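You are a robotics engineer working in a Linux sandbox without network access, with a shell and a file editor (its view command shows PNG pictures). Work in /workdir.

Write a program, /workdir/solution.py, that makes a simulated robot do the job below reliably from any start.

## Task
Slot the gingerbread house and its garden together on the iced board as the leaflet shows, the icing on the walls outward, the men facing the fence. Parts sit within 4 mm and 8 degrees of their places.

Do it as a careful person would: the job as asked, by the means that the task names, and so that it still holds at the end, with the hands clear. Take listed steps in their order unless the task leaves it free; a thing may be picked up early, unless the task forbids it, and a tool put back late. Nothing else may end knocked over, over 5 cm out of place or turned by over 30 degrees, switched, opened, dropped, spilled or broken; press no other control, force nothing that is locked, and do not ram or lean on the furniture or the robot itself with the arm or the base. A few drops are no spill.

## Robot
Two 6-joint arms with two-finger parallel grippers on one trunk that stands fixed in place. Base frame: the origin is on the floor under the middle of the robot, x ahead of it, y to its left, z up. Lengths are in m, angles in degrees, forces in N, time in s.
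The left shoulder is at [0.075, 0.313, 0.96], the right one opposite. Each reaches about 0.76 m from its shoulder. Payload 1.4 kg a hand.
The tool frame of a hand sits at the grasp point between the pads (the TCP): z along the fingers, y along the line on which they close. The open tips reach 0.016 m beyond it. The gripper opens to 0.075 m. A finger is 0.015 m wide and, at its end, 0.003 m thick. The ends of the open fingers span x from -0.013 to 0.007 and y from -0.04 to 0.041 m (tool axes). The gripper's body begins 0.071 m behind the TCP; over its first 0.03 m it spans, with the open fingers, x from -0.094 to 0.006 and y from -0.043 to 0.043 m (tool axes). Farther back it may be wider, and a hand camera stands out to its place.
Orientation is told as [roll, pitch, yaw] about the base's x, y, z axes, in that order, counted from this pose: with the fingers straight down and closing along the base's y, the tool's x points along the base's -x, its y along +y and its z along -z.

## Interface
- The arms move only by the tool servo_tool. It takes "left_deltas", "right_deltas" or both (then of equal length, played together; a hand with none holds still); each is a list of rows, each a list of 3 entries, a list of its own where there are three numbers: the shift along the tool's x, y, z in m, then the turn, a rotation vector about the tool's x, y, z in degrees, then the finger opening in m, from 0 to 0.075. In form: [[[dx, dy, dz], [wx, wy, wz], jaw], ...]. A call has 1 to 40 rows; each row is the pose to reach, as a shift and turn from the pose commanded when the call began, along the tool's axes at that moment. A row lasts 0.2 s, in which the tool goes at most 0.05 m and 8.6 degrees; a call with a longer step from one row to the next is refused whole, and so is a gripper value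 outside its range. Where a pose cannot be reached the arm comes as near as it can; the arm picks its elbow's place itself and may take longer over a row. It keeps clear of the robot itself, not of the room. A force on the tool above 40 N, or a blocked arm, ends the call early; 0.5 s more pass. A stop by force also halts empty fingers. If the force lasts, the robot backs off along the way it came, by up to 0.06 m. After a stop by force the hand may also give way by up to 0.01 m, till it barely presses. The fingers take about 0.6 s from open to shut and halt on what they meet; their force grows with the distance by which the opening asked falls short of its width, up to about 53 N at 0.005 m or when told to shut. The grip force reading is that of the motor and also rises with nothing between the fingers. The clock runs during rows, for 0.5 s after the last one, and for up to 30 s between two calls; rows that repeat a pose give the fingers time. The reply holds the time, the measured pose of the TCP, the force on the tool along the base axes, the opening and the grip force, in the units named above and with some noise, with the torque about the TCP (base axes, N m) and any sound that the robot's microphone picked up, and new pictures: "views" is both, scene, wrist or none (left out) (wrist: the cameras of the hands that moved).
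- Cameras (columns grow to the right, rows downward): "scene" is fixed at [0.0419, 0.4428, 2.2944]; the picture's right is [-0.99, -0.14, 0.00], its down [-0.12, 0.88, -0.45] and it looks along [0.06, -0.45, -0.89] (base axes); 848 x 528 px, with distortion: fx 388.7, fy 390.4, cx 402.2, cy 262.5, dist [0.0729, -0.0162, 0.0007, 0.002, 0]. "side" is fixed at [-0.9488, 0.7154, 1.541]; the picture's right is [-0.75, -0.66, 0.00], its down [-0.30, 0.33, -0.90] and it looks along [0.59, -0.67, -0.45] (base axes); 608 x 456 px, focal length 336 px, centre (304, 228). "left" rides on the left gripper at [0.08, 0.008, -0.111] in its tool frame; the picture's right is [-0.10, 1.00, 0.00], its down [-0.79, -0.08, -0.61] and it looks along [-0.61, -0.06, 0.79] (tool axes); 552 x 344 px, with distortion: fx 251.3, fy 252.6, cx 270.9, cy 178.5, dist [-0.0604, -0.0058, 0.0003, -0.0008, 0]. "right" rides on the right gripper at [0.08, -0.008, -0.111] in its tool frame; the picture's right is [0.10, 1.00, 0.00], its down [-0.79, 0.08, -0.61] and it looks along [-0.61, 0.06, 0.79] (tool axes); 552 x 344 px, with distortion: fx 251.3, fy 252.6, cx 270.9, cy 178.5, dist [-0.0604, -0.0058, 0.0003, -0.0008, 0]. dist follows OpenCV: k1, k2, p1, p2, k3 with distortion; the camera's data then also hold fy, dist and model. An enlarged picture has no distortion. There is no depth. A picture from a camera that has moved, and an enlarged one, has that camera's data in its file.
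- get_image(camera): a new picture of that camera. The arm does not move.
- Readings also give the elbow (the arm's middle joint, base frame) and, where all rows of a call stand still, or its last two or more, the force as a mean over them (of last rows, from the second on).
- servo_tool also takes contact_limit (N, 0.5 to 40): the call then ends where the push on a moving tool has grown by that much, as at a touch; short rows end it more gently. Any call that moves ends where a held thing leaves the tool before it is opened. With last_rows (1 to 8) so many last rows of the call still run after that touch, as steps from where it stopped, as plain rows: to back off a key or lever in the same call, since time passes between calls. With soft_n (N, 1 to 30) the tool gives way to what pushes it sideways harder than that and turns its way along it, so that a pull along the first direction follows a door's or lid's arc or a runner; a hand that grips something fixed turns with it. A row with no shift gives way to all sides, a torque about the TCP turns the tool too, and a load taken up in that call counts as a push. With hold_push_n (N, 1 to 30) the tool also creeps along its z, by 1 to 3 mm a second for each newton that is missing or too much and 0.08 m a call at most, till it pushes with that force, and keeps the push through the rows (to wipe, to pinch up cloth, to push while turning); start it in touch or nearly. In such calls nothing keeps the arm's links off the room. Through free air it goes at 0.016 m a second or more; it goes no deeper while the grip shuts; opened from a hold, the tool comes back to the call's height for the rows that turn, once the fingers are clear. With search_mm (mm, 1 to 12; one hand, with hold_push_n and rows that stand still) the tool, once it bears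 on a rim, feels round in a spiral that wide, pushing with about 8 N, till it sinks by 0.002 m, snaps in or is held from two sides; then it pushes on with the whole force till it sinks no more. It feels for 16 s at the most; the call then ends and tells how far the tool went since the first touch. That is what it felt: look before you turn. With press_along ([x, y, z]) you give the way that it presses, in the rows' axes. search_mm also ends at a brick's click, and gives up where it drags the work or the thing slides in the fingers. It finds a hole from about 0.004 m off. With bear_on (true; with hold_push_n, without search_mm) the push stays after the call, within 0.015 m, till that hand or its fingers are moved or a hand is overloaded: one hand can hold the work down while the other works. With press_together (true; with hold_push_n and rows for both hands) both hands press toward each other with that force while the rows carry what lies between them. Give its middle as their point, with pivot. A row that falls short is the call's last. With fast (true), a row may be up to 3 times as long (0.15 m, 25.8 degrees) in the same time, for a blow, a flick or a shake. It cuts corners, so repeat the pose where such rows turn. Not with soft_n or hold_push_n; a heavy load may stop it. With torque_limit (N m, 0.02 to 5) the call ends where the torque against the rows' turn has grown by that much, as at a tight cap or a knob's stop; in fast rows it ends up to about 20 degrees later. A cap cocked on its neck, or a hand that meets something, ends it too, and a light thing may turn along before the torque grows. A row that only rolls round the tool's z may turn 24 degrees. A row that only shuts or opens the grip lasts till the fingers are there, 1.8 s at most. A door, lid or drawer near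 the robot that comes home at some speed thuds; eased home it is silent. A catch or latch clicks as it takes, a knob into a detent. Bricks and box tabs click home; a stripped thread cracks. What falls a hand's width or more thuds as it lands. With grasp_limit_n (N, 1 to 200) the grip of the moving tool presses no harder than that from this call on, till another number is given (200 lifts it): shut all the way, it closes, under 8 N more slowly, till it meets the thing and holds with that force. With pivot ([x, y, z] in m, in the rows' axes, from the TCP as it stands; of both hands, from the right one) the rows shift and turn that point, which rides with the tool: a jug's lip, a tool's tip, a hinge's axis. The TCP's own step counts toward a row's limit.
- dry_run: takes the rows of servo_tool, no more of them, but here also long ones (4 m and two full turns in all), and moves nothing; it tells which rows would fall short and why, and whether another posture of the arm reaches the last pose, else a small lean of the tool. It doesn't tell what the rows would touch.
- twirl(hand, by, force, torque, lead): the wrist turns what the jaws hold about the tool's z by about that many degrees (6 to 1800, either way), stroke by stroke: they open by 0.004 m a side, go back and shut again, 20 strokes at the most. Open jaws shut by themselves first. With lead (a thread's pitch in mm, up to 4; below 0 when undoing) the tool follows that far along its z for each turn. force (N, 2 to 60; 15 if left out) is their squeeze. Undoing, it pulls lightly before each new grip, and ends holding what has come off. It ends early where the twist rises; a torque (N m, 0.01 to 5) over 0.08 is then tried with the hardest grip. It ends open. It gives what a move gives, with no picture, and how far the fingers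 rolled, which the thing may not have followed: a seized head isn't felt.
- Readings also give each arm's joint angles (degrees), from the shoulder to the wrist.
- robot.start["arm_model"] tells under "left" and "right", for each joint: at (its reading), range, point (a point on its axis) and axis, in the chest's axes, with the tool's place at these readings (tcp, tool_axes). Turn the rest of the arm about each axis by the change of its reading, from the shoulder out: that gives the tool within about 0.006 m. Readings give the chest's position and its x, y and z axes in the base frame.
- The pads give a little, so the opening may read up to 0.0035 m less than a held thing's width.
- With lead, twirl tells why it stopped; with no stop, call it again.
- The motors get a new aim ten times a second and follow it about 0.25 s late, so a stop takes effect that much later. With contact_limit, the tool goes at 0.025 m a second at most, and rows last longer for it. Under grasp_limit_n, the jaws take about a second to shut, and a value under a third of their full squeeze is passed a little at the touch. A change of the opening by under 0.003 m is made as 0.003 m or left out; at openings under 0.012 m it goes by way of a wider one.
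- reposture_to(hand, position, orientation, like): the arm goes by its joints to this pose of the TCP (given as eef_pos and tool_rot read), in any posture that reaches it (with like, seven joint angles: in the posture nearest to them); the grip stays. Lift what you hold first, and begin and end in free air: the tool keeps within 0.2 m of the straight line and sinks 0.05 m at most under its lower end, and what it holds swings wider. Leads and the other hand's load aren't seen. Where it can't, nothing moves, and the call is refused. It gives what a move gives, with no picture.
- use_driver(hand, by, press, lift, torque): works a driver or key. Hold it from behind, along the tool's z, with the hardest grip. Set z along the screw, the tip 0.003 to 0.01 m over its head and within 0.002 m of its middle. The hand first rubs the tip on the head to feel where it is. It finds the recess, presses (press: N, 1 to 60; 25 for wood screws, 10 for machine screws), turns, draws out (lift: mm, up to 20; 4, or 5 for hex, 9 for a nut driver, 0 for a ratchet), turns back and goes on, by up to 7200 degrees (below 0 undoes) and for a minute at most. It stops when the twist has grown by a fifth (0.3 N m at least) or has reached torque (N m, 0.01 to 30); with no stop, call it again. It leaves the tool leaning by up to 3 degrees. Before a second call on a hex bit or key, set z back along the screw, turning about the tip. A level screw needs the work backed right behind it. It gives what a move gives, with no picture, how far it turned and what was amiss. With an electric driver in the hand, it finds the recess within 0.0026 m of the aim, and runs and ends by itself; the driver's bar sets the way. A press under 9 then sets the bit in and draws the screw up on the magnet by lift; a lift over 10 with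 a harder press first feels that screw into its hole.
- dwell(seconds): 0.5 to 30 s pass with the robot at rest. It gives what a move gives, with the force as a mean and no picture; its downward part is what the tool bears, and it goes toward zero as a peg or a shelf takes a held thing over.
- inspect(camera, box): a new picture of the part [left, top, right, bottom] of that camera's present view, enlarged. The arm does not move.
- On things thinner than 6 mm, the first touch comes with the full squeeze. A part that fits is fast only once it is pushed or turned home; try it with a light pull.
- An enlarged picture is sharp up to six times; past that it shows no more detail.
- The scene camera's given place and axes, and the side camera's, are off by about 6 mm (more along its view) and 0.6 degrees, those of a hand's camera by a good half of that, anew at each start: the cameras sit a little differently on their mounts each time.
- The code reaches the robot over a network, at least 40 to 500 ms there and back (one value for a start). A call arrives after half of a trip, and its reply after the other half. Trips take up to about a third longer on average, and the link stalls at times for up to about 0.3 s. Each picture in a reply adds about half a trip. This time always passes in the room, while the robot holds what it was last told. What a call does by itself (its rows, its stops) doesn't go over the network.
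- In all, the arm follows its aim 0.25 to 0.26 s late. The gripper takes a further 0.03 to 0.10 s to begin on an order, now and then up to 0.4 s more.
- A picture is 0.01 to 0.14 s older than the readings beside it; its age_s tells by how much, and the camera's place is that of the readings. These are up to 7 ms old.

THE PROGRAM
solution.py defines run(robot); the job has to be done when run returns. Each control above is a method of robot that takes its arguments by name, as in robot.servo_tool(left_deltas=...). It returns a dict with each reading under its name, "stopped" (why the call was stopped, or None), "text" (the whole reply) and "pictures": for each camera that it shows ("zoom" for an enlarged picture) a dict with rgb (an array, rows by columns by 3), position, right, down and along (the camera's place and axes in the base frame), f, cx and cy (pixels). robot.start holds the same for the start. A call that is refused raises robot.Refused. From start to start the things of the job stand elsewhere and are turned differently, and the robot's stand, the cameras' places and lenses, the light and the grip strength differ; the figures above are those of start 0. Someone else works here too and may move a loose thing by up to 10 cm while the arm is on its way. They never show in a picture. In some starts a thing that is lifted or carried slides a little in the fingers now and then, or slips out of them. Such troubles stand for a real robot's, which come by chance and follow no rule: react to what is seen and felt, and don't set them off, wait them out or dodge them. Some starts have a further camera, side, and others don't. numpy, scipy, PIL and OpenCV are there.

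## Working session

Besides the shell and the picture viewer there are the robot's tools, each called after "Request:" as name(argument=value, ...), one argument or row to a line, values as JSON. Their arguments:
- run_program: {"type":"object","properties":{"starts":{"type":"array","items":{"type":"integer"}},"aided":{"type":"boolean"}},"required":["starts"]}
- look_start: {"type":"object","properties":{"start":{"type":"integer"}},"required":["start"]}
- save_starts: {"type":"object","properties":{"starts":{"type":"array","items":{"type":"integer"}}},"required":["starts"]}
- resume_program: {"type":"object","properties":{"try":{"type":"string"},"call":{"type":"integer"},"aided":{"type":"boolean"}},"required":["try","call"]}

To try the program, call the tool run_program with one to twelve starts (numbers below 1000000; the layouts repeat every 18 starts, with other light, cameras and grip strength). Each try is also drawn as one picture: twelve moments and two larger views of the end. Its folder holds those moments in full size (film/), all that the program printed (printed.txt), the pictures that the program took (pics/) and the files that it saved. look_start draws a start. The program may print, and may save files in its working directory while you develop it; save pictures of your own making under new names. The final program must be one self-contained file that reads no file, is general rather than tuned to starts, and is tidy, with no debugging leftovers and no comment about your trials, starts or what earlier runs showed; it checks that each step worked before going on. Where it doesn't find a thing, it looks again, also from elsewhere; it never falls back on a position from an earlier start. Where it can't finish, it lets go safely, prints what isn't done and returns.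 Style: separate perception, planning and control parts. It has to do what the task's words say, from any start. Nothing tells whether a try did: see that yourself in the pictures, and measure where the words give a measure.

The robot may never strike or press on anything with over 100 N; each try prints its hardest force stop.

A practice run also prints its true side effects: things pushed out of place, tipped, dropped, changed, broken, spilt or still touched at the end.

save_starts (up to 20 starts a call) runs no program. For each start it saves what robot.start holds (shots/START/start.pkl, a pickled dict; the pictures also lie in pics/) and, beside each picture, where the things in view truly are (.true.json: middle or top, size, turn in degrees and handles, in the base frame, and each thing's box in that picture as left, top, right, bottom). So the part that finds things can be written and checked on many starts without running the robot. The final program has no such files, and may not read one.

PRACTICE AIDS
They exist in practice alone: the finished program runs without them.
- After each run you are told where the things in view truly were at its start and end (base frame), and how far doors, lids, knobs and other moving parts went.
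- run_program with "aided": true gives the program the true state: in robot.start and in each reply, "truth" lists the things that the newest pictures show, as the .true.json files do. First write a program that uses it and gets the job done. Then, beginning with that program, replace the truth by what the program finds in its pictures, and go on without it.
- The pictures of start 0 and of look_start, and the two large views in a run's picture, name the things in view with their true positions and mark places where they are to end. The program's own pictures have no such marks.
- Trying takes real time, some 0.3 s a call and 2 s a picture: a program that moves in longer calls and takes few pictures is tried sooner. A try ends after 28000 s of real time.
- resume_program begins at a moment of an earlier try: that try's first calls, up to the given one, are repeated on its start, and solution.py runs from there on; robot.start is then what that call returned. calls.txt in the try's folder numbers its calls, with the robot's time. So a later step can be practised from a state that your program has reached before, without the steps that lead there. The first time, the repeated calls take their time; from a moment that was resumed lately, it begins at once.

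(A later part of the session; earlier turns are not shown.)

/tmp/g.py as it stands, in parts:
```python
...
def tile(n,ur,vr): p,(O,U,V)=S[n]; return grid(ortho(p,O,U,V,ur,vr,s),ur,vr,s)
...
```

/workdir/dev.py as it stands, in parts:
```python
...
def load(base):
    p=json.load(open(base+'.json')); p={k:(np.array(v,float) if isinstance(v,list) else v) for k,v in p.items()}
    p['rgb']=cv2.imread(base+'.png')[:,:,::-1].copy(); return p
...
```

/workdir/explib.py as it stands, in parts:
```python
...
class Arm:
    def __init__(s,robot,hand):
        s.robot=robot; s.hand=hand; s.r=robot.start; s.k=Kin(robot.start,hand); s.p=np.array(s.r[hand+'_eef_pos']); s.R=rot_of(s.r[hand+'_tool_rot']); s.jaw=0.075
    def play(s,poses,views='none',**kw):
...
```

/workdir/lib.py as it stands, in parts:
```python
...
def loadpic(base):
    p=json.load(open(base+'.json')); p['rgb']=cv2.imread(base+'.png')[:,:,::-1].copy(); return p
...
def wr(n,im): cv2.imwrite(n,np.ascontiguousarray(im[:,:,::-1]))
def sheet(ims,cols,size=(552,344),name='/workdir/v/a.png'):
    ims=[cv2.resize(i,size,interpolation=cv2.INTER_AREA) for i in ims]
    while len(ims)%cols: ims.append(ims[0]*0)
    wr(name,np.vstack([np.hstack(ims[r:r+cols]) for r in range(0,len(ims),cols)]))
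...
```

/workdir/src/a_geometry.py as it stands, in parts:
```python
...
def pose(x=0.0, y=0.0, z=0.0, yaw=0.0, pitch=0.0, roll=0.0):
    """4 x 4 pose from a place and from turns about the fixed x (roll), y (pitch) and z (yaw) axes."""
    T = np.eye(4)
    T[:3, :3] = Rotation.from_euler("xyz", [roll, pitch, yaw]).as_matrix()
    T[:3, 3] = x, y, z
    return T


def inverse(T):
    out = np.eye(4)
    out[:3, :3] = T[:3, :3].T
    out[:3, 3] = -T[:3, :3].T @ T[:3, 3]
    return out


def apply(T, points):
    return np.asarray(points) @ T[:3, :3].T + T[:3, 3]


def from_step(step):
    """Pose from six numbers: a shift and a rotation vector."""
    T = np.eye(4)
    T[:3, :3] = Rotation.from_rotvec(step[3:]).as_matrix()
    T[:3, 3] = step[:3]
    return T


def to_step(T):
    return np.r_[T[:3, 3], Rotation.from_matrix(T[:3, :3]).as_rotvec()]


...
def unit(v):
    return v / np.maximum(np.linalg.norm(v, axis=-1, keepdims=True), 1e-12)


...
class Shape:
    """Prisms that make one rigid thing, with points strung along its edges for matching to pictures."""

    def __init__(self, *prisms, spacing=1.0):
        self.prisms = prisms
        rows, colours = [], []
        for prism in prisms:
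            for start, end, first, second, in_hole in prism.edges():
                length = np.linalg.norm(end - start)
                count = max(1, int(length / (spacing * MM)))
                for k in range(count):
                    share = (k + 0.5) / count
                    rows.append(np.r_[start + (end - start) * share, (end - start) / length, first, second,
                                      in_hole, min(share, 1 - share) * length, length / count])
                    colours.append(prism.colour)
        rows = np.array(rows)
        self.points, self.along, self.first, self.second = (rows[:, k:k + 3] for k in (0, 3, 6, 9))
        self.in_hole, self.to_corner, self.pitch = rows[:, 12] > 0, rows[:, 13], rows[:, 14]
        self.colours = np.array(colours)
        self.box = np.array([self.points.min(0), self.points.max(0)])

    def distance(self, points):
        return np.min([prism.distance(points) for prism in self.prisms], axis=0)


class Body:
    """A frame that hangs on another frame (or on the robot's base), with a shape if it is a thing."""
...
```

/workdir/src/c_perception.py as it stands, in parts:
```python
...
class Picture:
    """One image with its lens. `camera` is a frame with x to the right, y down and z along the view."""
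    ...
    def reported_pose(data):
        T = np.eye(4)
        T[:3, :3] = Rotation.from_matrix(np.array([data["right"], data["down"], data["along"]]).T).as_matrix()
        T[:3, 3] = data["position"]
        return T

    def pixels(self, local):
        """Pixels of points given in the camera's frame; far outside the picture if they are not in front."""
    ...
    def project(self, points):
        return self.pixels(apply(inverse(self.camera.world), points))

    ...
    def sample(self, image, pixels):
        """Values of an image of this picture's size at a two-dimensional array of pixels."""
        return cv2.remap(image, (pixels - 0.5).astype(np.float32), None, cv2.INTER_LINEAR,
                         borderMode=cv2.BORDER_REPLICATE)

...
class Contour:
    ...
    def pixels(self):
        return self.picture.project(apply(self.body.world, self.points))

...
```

View /workdir/v/a.png

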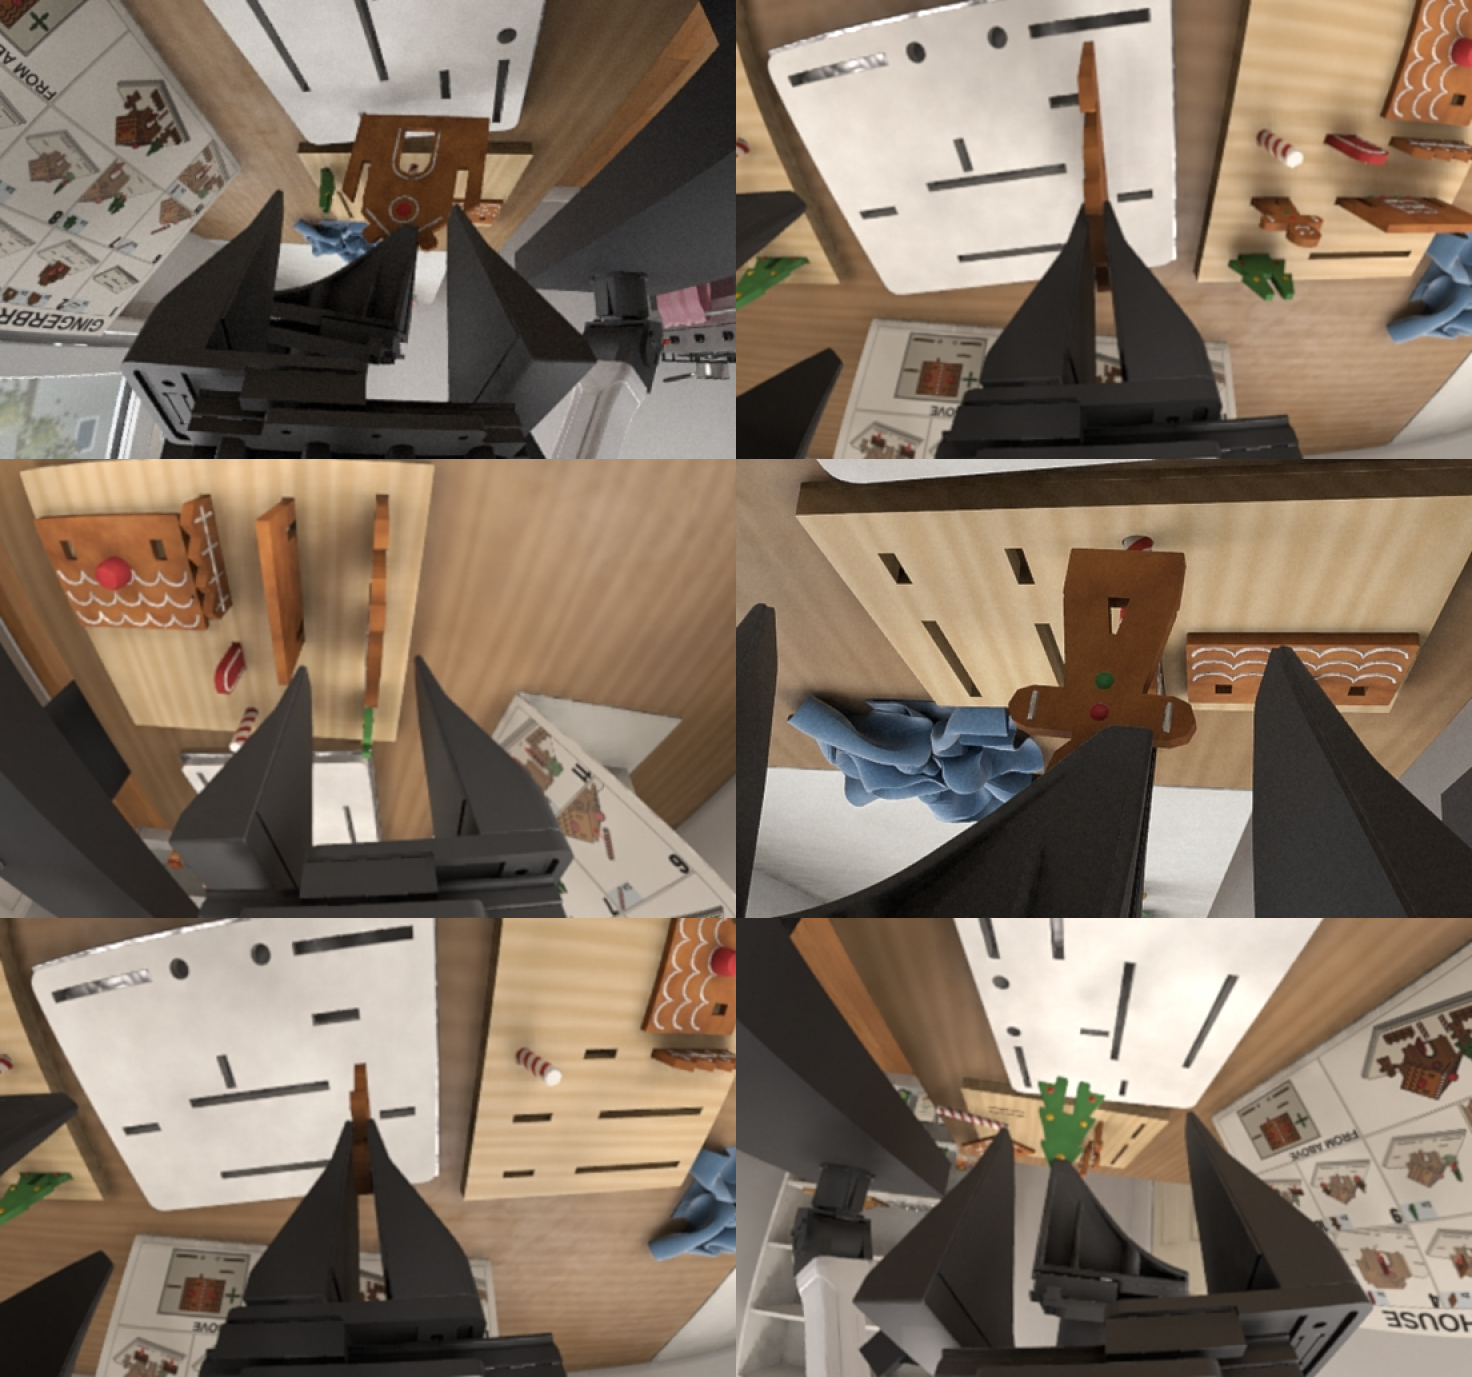

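```bash
cd /workdir && cat dev.py && python3 - <<'E'
from lib import *
ims=[]
for n in range(18):
    st=pickle.load(open(f'shots/{n}/start.pkl','rb')); d=st['pictures']['scene']
    pic=Picture(d,Body('c',None,Picture.reported_pose(d)))
    xs=np.arange(0.95,0.1,-0.0028); ys=np.arange(0.6,-0.62,-0.0028)
    X,Y=np.meshgrid(xs,ys,indexing='ij'); P=np.stack([X,Y,X*0+0.755],-1)
    im=np.clip(pic.sample(pic.rgb,pic.project(P))*1.15,0,255).astype('u1')
    for x in (0.2,0.4,0.6,0.8): im[int((0.95-x)/0.0028),::6]=(0,255,255)
    for y in (-0.4,-0.2,0,0.2,0.4): im[::6,int((0.6-y)/0.0028)]=(0,255,255)
    cv2.putText(im,str(n),(4,22),0,0.8,(255,255,0),2); ims.append(im)
sheet(ims,4,(436,304))
E
```

```text
import numpy as np, cv2, json, pickle
np.set_printoptions(precision=4,suppress=True,linewidth=160)
def load(base):
    p=json.load(open(base+'.json')); p={k:(np.array(v,float) if isinstance(v,list) else v) for k,v in p.items()}
    p['rgb']=cv2.imread(base+'.png')[:,:,::-1].copy(); return p
def proj(p,P):
    q=(P-p['position'])@np.array([p['right'],p['down'],p['along']]).T
    x=q[...,0]/q[...,2];y=q[...,1]/q[...,2]
    if 'dist' in p:
        k1,k2,p1,p2,k3=p['dist']; r=x*x+y*y; g=1+k1*r+k2*r*r+k3*r**3
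        x,y=x*g+2*p1*x*y+p2*(r+2*x*x),y*g+p1*(r+2*y*y)+2*p2*x*y
    return np.stack([p['cx']+p['f']*x,p['cy']+p.get('fy',p['f'])*y],-1)
def ortho(p,o,u,v,ur,vr,s):
    U,V=np.meshgrid(np.arange(ur[0],ur[1],s),np.arange(vr[1],vr[0],-s))
    uv=proj(p,np.array(o)+U[...,None]*np.array(u)+V[...,None]*np.array(v)).astype('f4')
    return cv2.remap(p['rgb'],uv[...,0]-.5,uv[...,1]-.5,cv2.INTER_CUBIC)
def grid(im,ur,vr,s,step=0.01):
    im=im.copy(); ov=im.copy()
    for a in np.arange(np.ceil(ur[0]/step),ur[1]/step)*step:
        x=int(round((a-ur[0])/s)); cv2.line(ov,(x,0),(x,im.shape[0]),(0,255,255),1); 
    for a in np.arange(np.ceil(vr[0]/step),vr[1]/step)*step:
        y=int(round((vr[1]-a)/s)); cv2.line(ov,(0,y),(im.shape[1],y),(0,255,255),1)
    im=cv2.addWeighted(im,.7,ov,.3,0)
    for a in np.arange(np.ceil(ur[0]/step),ur[1]/step)*step:
        cv2.putText(im,'%d'%round(a*1000),(int((a-ur[0])/s)-12,12),0,.35,(255,255,0),1)
    for a in np.arange(np.ceil(vr[0]/step),vr[1]/step)*step:
        cv2.putText(im,'%d'%round(a*1000),(0,int((vr[1]-a)/s)+4),0,.35,(255,255,0),1)
    return im
def wr(n,im): cv2.imwrite(n,np.ascontiguousarray(im[:,:,::-1]))
```

View /workdir/v/a.png

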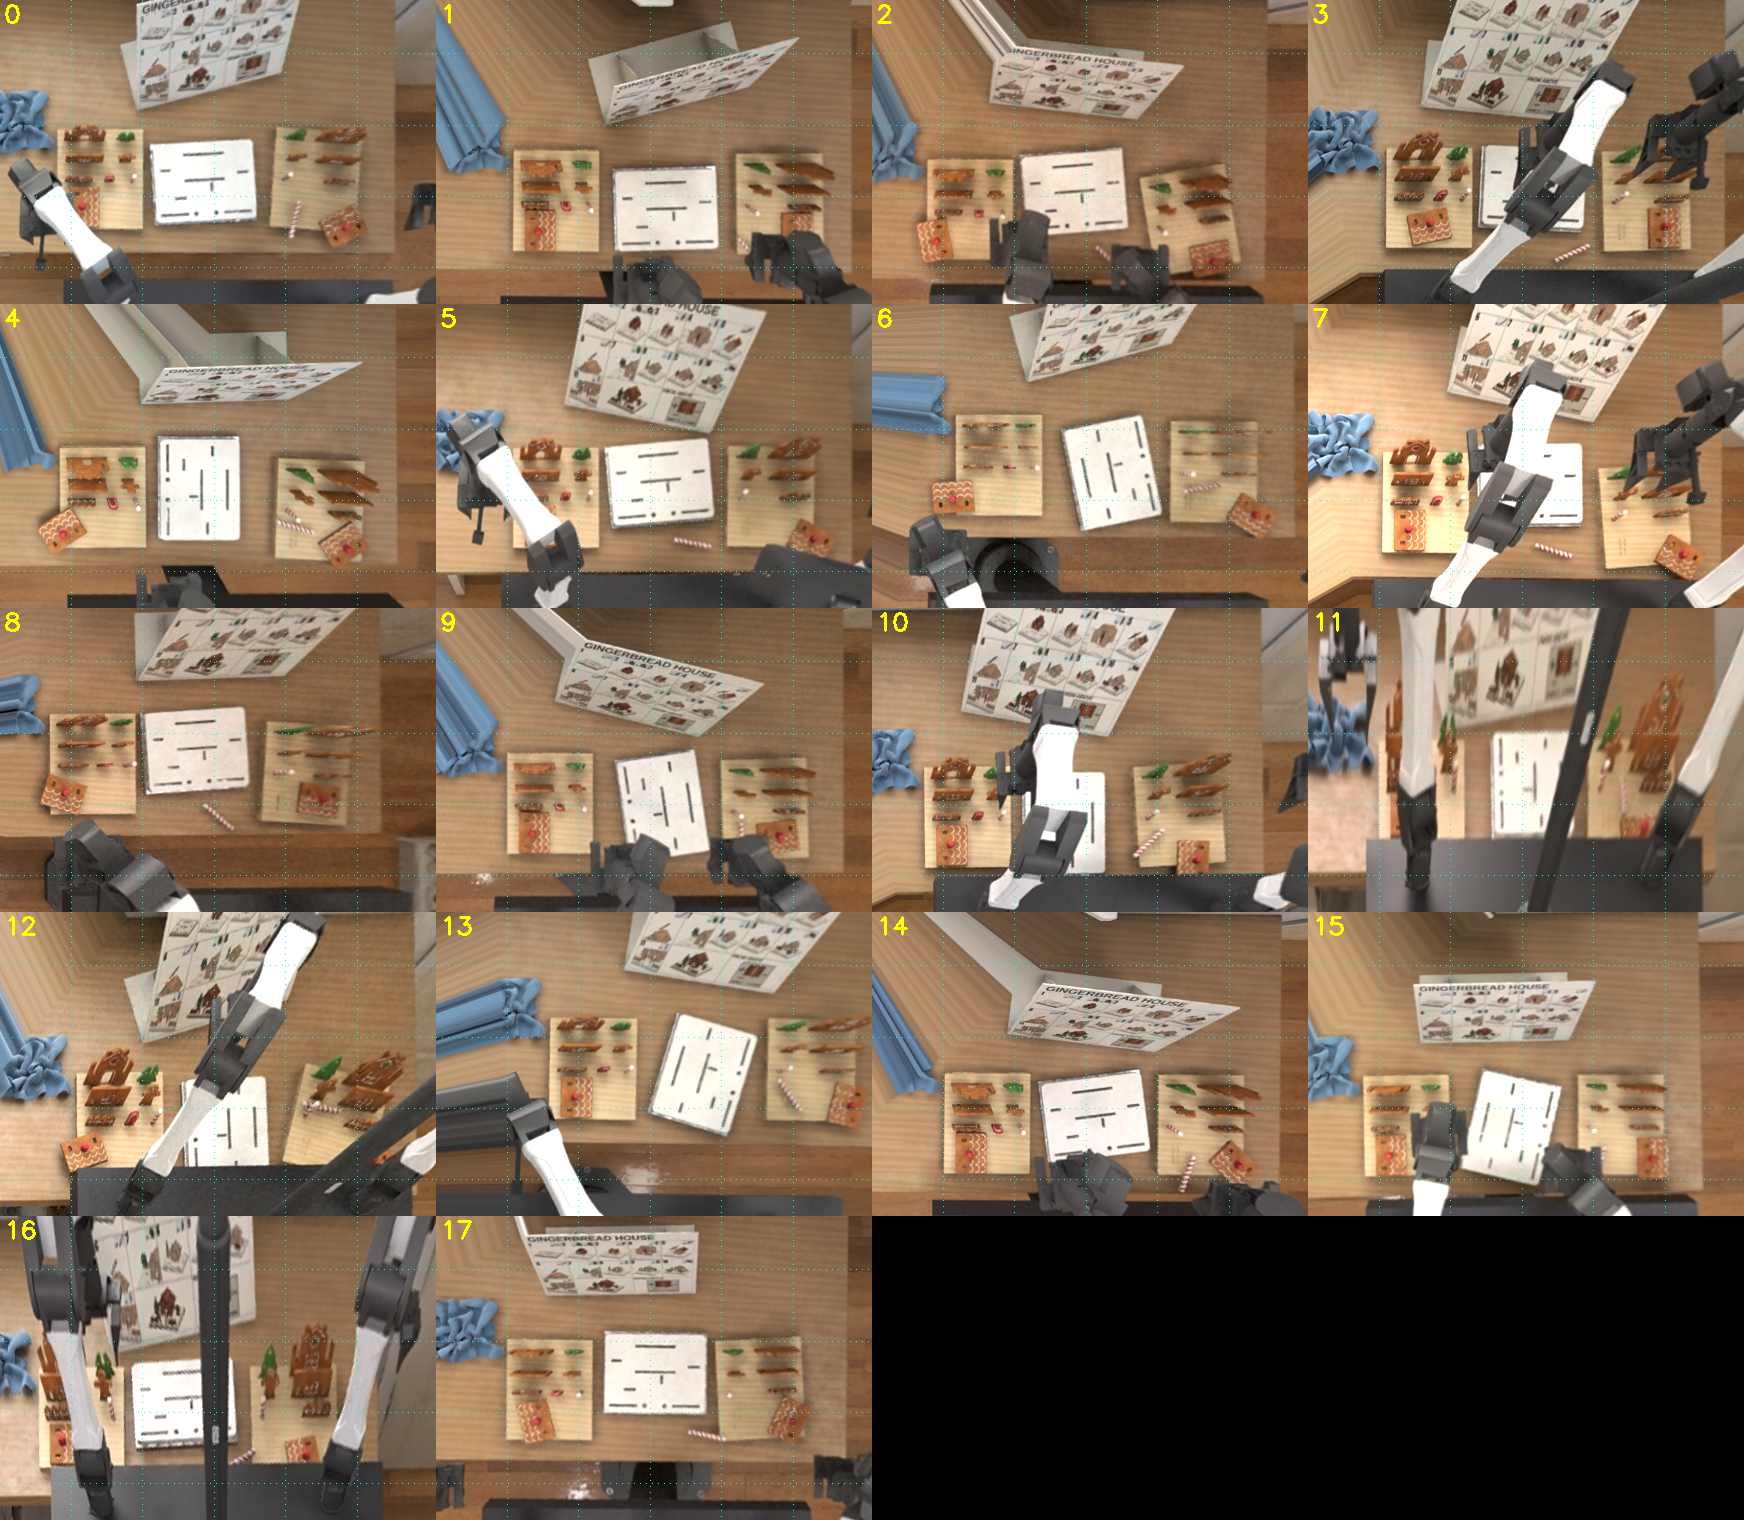

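```bash
cd /workdir
python3 - <<'E'
from lib import *
a=cv2.imread('runs/009_start14/l_man_own.png')[:,:,::-1]; b=cv2.imread('runs/010_start0/ba.png')[:,:,::-1]; c=cv2.imread('runs/010_start0/ga.png')[:,:,::-1]
def g(im):
    im=cv2.resize((255*(im[120:,60:500]/255.)**0.6).astype('u1'),None,fx=3,fy=3,interpolation=cv2.INTER_CUBIC)
    for x in range(60,500,20): cv2.putText(im,str(x),((x-60)*3-12,12),0,.35,(0,0,255),1); im[::6,(x-60)*3]=(0,255,255)
    for y in range(120,344,20): cv2.putText(im,str(y),(0,(y-120)*3+4),0,.35,(0,0,255),1); im[(y-120)*3,::6]=(0,255,255)
    return im
wr('v/a.png',np.vstack([g(a),g(b)]))
print(json.load(open('runs/010_start0/ba.json')))
E
```

```text
{'position': [0.3682, 0.1167, 1.0138], 'right': [0.4391, 0.8984, -0.0097], 'down': [0.7016, -0.3361, 0.6284], 'along': [0.5613, -0.2827, -0.7778], 'f': 251.3, 'cx': 270.9, 'cy': 178.5, 'fy': 252.6, 'dist': [-0.0604, -0.0058, 0.0003, -0.0008, 0.0], 'model': 'radial', 'age_s': 0.025}
```

View /workdir/v/a.png

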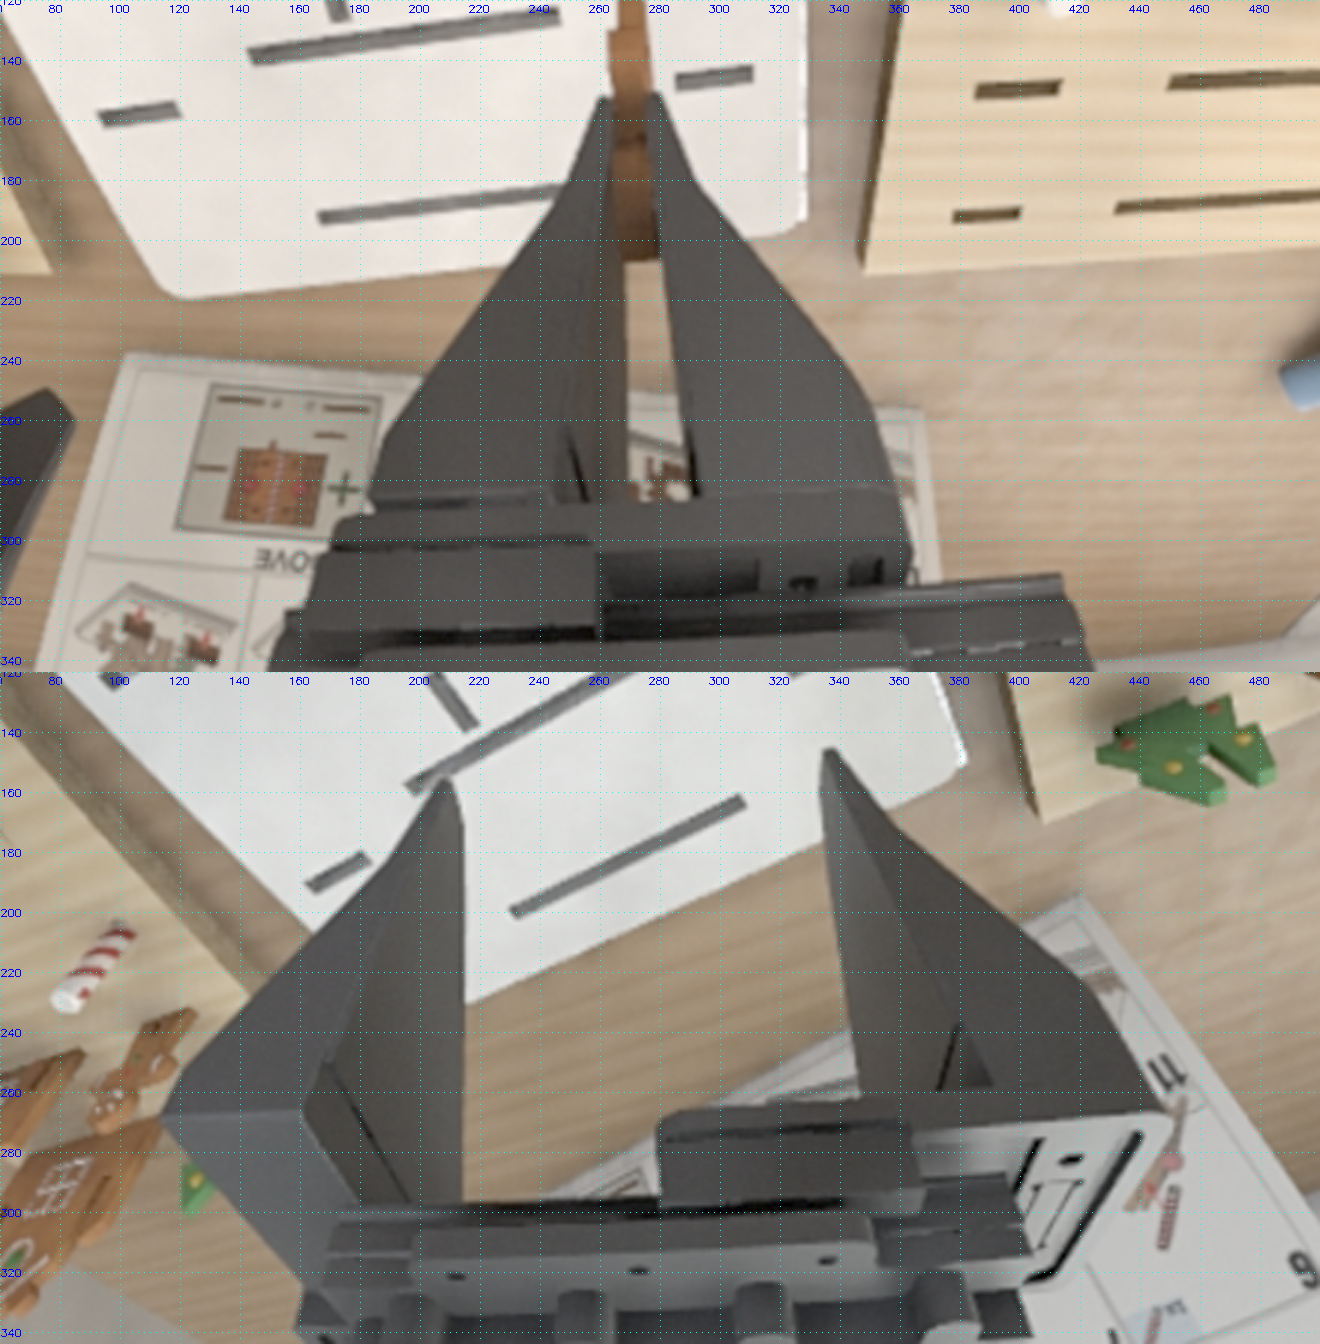

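```bash
cd /workdir && python3 - <<'E'
from lib import *
out=[]
for h in ('left','right'):
    ims=[pickle.load(open(f'shots/{n}/start.pkl','rb'))['pictures'][h]['rgb'] for n in range(18)]
    m=np.median(np.array(ims),0)
    im=cv2.resize((255*(m[120:,60:500]/255.)**0.6).astype('u1'),None,fx=3,fy=3,interpolation=cv2.INTER_CUBIC)
    for x in range(60,500,20): cv2.putText(im,str(x),((x-60)*3-12,12),0,.35,(0,0,255),1); im[::6,(x-60)*3]=(0,255,255)
    for y in range(120,344,20): cv2.putText(im,str(y),(0,(y-120)*3+4),0,.35,(0,0,255),1); im[(y-120)*3,::6]=(0,255,255)
    out.append(im)
    for n in (0,5,9):
        st=pickle.load(open(f'shots/{n}/start.pkl','rb')); d=st['pictures'][h]
        r=np.array(st[h+'_tool_rot'])*DEG; T=pose(*st[h+'_eef_pos'],r[2],r[1],r[0])@FINGERS_DOWN
        print(h,n,d['f'],d['cx'],d['cy'],to_step(inverse(T)@Picture.reported_pose(d)))
wr('v/a.png',np.vstack(out))
sheet([pickle.load(open(f'shots/{n}/start.pkl','rb'))['pictures']['left']['rgb'] for n in range(12)],4,(368,230),'v/b.png')
E
```

```text
left 0 251.3 270.9 178.5 [ 0.0804  0.0083 -0.111  -0.4971 -0.5446  1.6042]
left 5 251.3 270.9 178.5 [ 0.0793  0.0081 -0.1098 -0.4963 -0.5464  1.6026]
left 9 251.3 270.9 178.5 [ 0.0798  0.008  -0.1102 -0.4958 -0.5469  1.6012]
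right 0 251.3 270.9 178.5 [ 0.0797 -0.0075 -0.1096 -0.5342 -0.4815  1.4181]
right 5 251.3 270.9 178.5 [ 0.0799 -0.008  -0.1098 -0.5336 -0.4843  1.4158]
right 9 251.3 270.9 178.5 [ 0.0797 -0.0084 -0.1097 -0.5326 -0.4832  1.4153]
```

View /workdir/v/b.png

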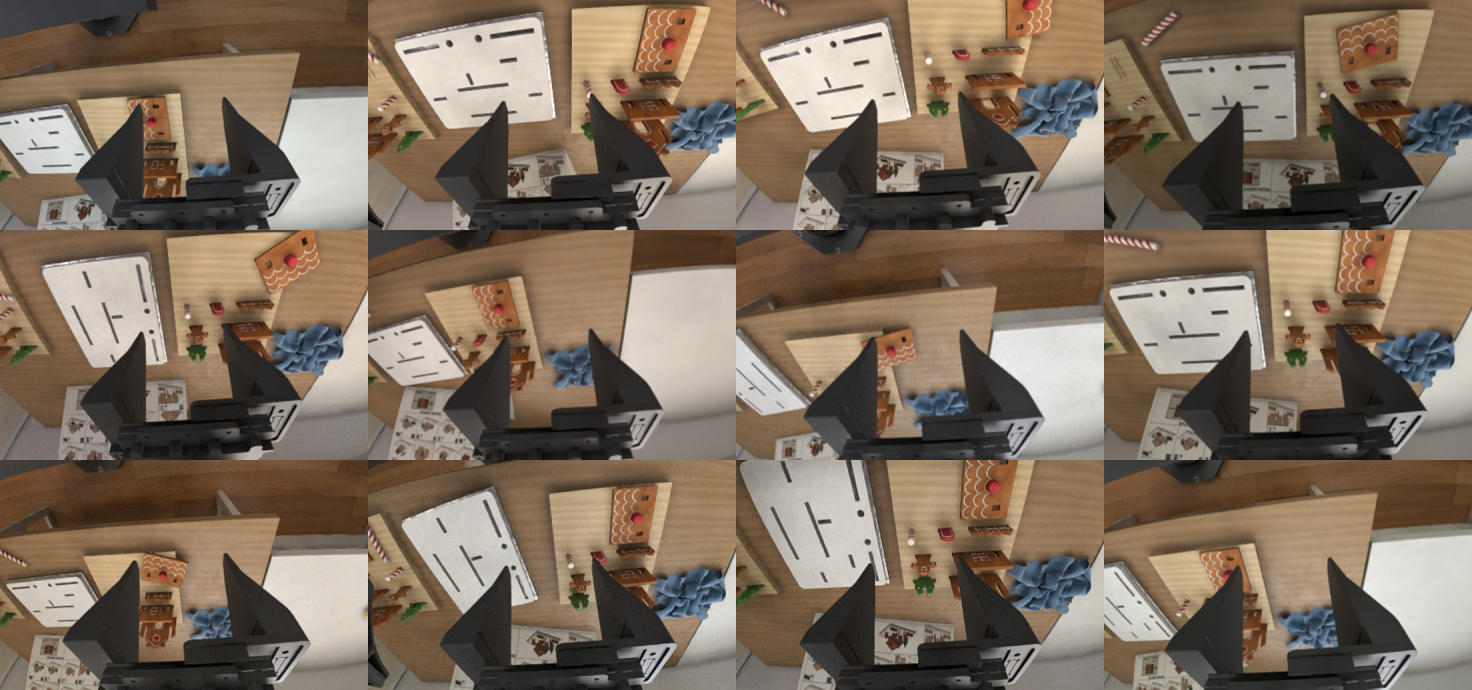

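```bash
cd /workdir && cat > /tmp/fing.py <<'E'
import sys; sys.path.insert(0,'/workdir')
from lib import *
from scipy.optimize import least_squares
from scipy.ndimage import distance_transform_edt as edt
MOUNT={'left':from_step([0.08,0.008,-0.110,-0.4965,-0.546,1.6025]),'right':from_step([0.08,-0.008,-0.110,-0.5335,-0.483,1.416])}
data=[]
for n in range(18):
    st=pickle.load(open(f'shots/{n}/start.pkl','rb'))
    for h in MOUNT: data.append((n,h,0.075,Picture(st['pictures'][h],None)))
for nm,w in (('l_man_own',.0062),('l_door_own',.006),('l_man_pre',.045),('l_wall_pre',.045),('r_talltreebiscuit_own',.006),('r_talltreebiscuit_pre',.045)):
    data.append((14,'left' if nm[0]=='l' else 'right',w,Picture(loadpic('runs/009_start14/'+nm),None)))
ZF=np.array([16,12,-14,-30,-50,-58,-66.]); ZB=np.array([16,10,0,-15,-30,-45,-55.])
def curves(p,w,side):
    t=p[:7]; xb=p[7:14]; x0,x1,zt=p[14:17]
    zf=ZF.copy(); zf[0]=zt; zb=ZB.copy(); zb[0]=zt
    z=np.linspace(zt-1.5,-64,40); xf=lambda z:x0+x1*z/-80
    F=np.c_[xf(z),side*(w*500+np.interp(-z,-zf,t)),z]
    z=np.linspace(zt-2,-50,20); B=np.c_[np.interp(-z,-zb,xb),z*0+side*w*500,z]
    T=np.array([[xf(zt),side*(w*500+f*t[0]),zt] for f in (0.35,0.5,0.65)])
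    return F*MM,B*MM,T*MM
p0=np.array([2.5,4,8,15,22,24.5,25, -10,-14,-20,-30,-45,-65,-80, 2,0,16.])
keys=sorted({(n,h) for n,h,w,pic in data}); M={k:np.zeros(6) for k in keys}
def pts(p,m,h,w,pic):
    C=inverse(MOUNT[h]@from_step(m)); P=[];N=[]
    for side in(-1,1):
        F,B,T=curves(p,w,side)
        for c,sg in ((F,1),(B,-1),(T,0)):
            if sg==-1 and w<0.02: continue
            u=pic.pixels(apply(C,c))
            if sg: t=unit(np.gradient(u,axis=0)); nn=np.c_[t[:,1],-t[:,0]]*side*sg
            else: nn=np.tile([0,-1.],(3,1))
            P.append(u);N.append(nn)
    return np.vstack(P),np.vstack(N)
def match(P,N,pic,reach):
    o=np.arange(-reach,reach+.1,.25); L=P[:,None]+N[:,None]*o[:,None]
    g=pic.sample(pic.rgb,L).mean(2); d=g[:,4:]-g[:,:-4]; o=o[2:-2]
    dark=pic.sample(pic.rgb,L-N[:,None]*2.5).max(2)[:,2:-2]<85
    b=(d*dark*np.exp(-.5*(o/reach)**2)).argmax(1); r=np.arange(len(P))
    return P+N*o[b,None],((d*dark)[r,b]>14)*1.
p=p0.copy(); sig=np.r_[.003,.003,.006,[.35*DEG]*3]
for it,reach in enumerate((22,16,10,6,4,3,3,3)):
    obs=[]
    for n,h,w,pic in data:
        P,N=pts(p,M[n,h],h,w,pic); obs.append((N,*match(P,N,pic,reach)))
    def res(x):
        r=[(x[:17]-p0)/np.r_[[5]*14,3,3,1.5]]
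        for (n,h,w,pic),(N,Q,g) in zip(data,obs):
            k=17+6*keys.index((n,h)); e=((pts(x[:17],x[k:k+6]*sig,h,w,pic)[0]-Q)*N).sum(1)*g/(reach/6); r.append(e/np.sqrt(1+e*e/2))
        r.append(x[17:]); return np.concatenate(r)
    x=np.r_[p,np.concatenate([M[k]/sig for k in keys])]
    r0=res(x); S=np.zeros((len(r0),len(x)),bool); S[:,:17]=1; a=17
    for (n,h,w,pic),(N,Q,g) in zip(data,obs):
        k=17+6*keys.index((n,h)); S[a:a+len(N),k:k+6]=1; a+=len(N)
    S[a:,17:]=np.eye(len(x)-17)
    s=least_squares(res,x,jac_sparsity=S,max_nfev=8); p=s.x[:17]
    for i,k in enumerate(keys): M[k]=s.x[17+6*i:23+6*i]*sig
    print(reach,s.cost/len(r0),p.round(1))
A=np.array([M[k] for k in keys]); print(A.mean(0)*1000,A.std(0)*1000); print(M[0,'left'],M[0,'right'],M[14,'left'],M[14,'right'])
ims=[]
for n,h,w,pic in data[:4]+data[-6:-1:2]+data[-1:]:
    im=cv2.resize(pic.rgb.astype('u1'),None,fx=2,fy=2)
    for u in pts(p,M[n,h],h,w,pic)[0]: cv2.circle(im,tuple((u*2).astype(int)),1,(0,255,0),-1)
    ims.append(im[250:640,170:950])
sheet(ims,2,(780,390))
E
time python3 /tmp/fing.py
```

```text
22 0.09369554024246929 [  2.7   3.5   8.7  15.4  22.9  23.5  22.8  -8.  -12.9 -20.9 -30.4 -39.1 -51.7 -77.5   4.5   1.5  16.1]
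16 0.06619108900480959 [  3.    3.4   8.3  15.2  22.9  23.5  22.7  -6.9 -12.2 -20.6 -30.  -39.6 -52.2 -77.9   4.4   1.4  16.7]
10 0.07585801589765966 [  3.    3.4   8.   14.6  22.3  23.2  22.3  -6.2 -11.5 -19.8 -29.4 -39.  -50.7 -76.6   4.6   2.   16.3]
6 0.10273701349485542 [  3.    3.3   7.8  14.3  22.   23.2  22.2  -5.8 -10.6 -18.9 -28.7 -38.3 -49.3 -75.2   4.8   2.   15.5]
4 0.1274373238725118 [  2.8   2.9   7.6  14.3  22.5  23.2  23.   -6.5  -9.6 -18.1 -28.  -37.4 -48.3 -72.8   5.3   0.5  13.9]
3 0.14627210134863325 [  3.    2.8   7.5  14.4  22.7  23.3  23.1  -6.6  -9.4 -18.1 -28.  -37.4 -48.5 -72.6   5.4   0.2  13.7]
3 0.14338634573659664 [  3.    2.8   7.6  14.4  22.7  23.3  23.1  -6.7  -9.4 -18.1 -28.  -37.4 -48.5 -71.6   5.3   0.2  13.7]
3 0.14293639420138815 [  3.    2.8   7.6  14.4  22.7  23.3  23.2  -6.6  -9.4 -18.1 -27.9 -37.4 -48.5 -71.7   5.4   0.1  13.7]
[-0.374   1.0505 -1.7913 -0.5485 -0.327   0.4877] [1.9812 2.098  4.6549 3.5512 4.3281 3.621 ]
[-0.0006 -0.0003 -0.0073 -0.0057 -0.0031 -0.0012] [ 0.0004  0.0023  0.0086  0.0017  0.0041 -0.0035] [ 0.     -0.0017  0.0064 -0.0026 -0.0015  0.0007] [-0.0028  0.0009 -0.0017 -0.0039 -0.0013  0.0043]
real	0m48.793s
user	0m45.861s
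sys	0m0.466s
```

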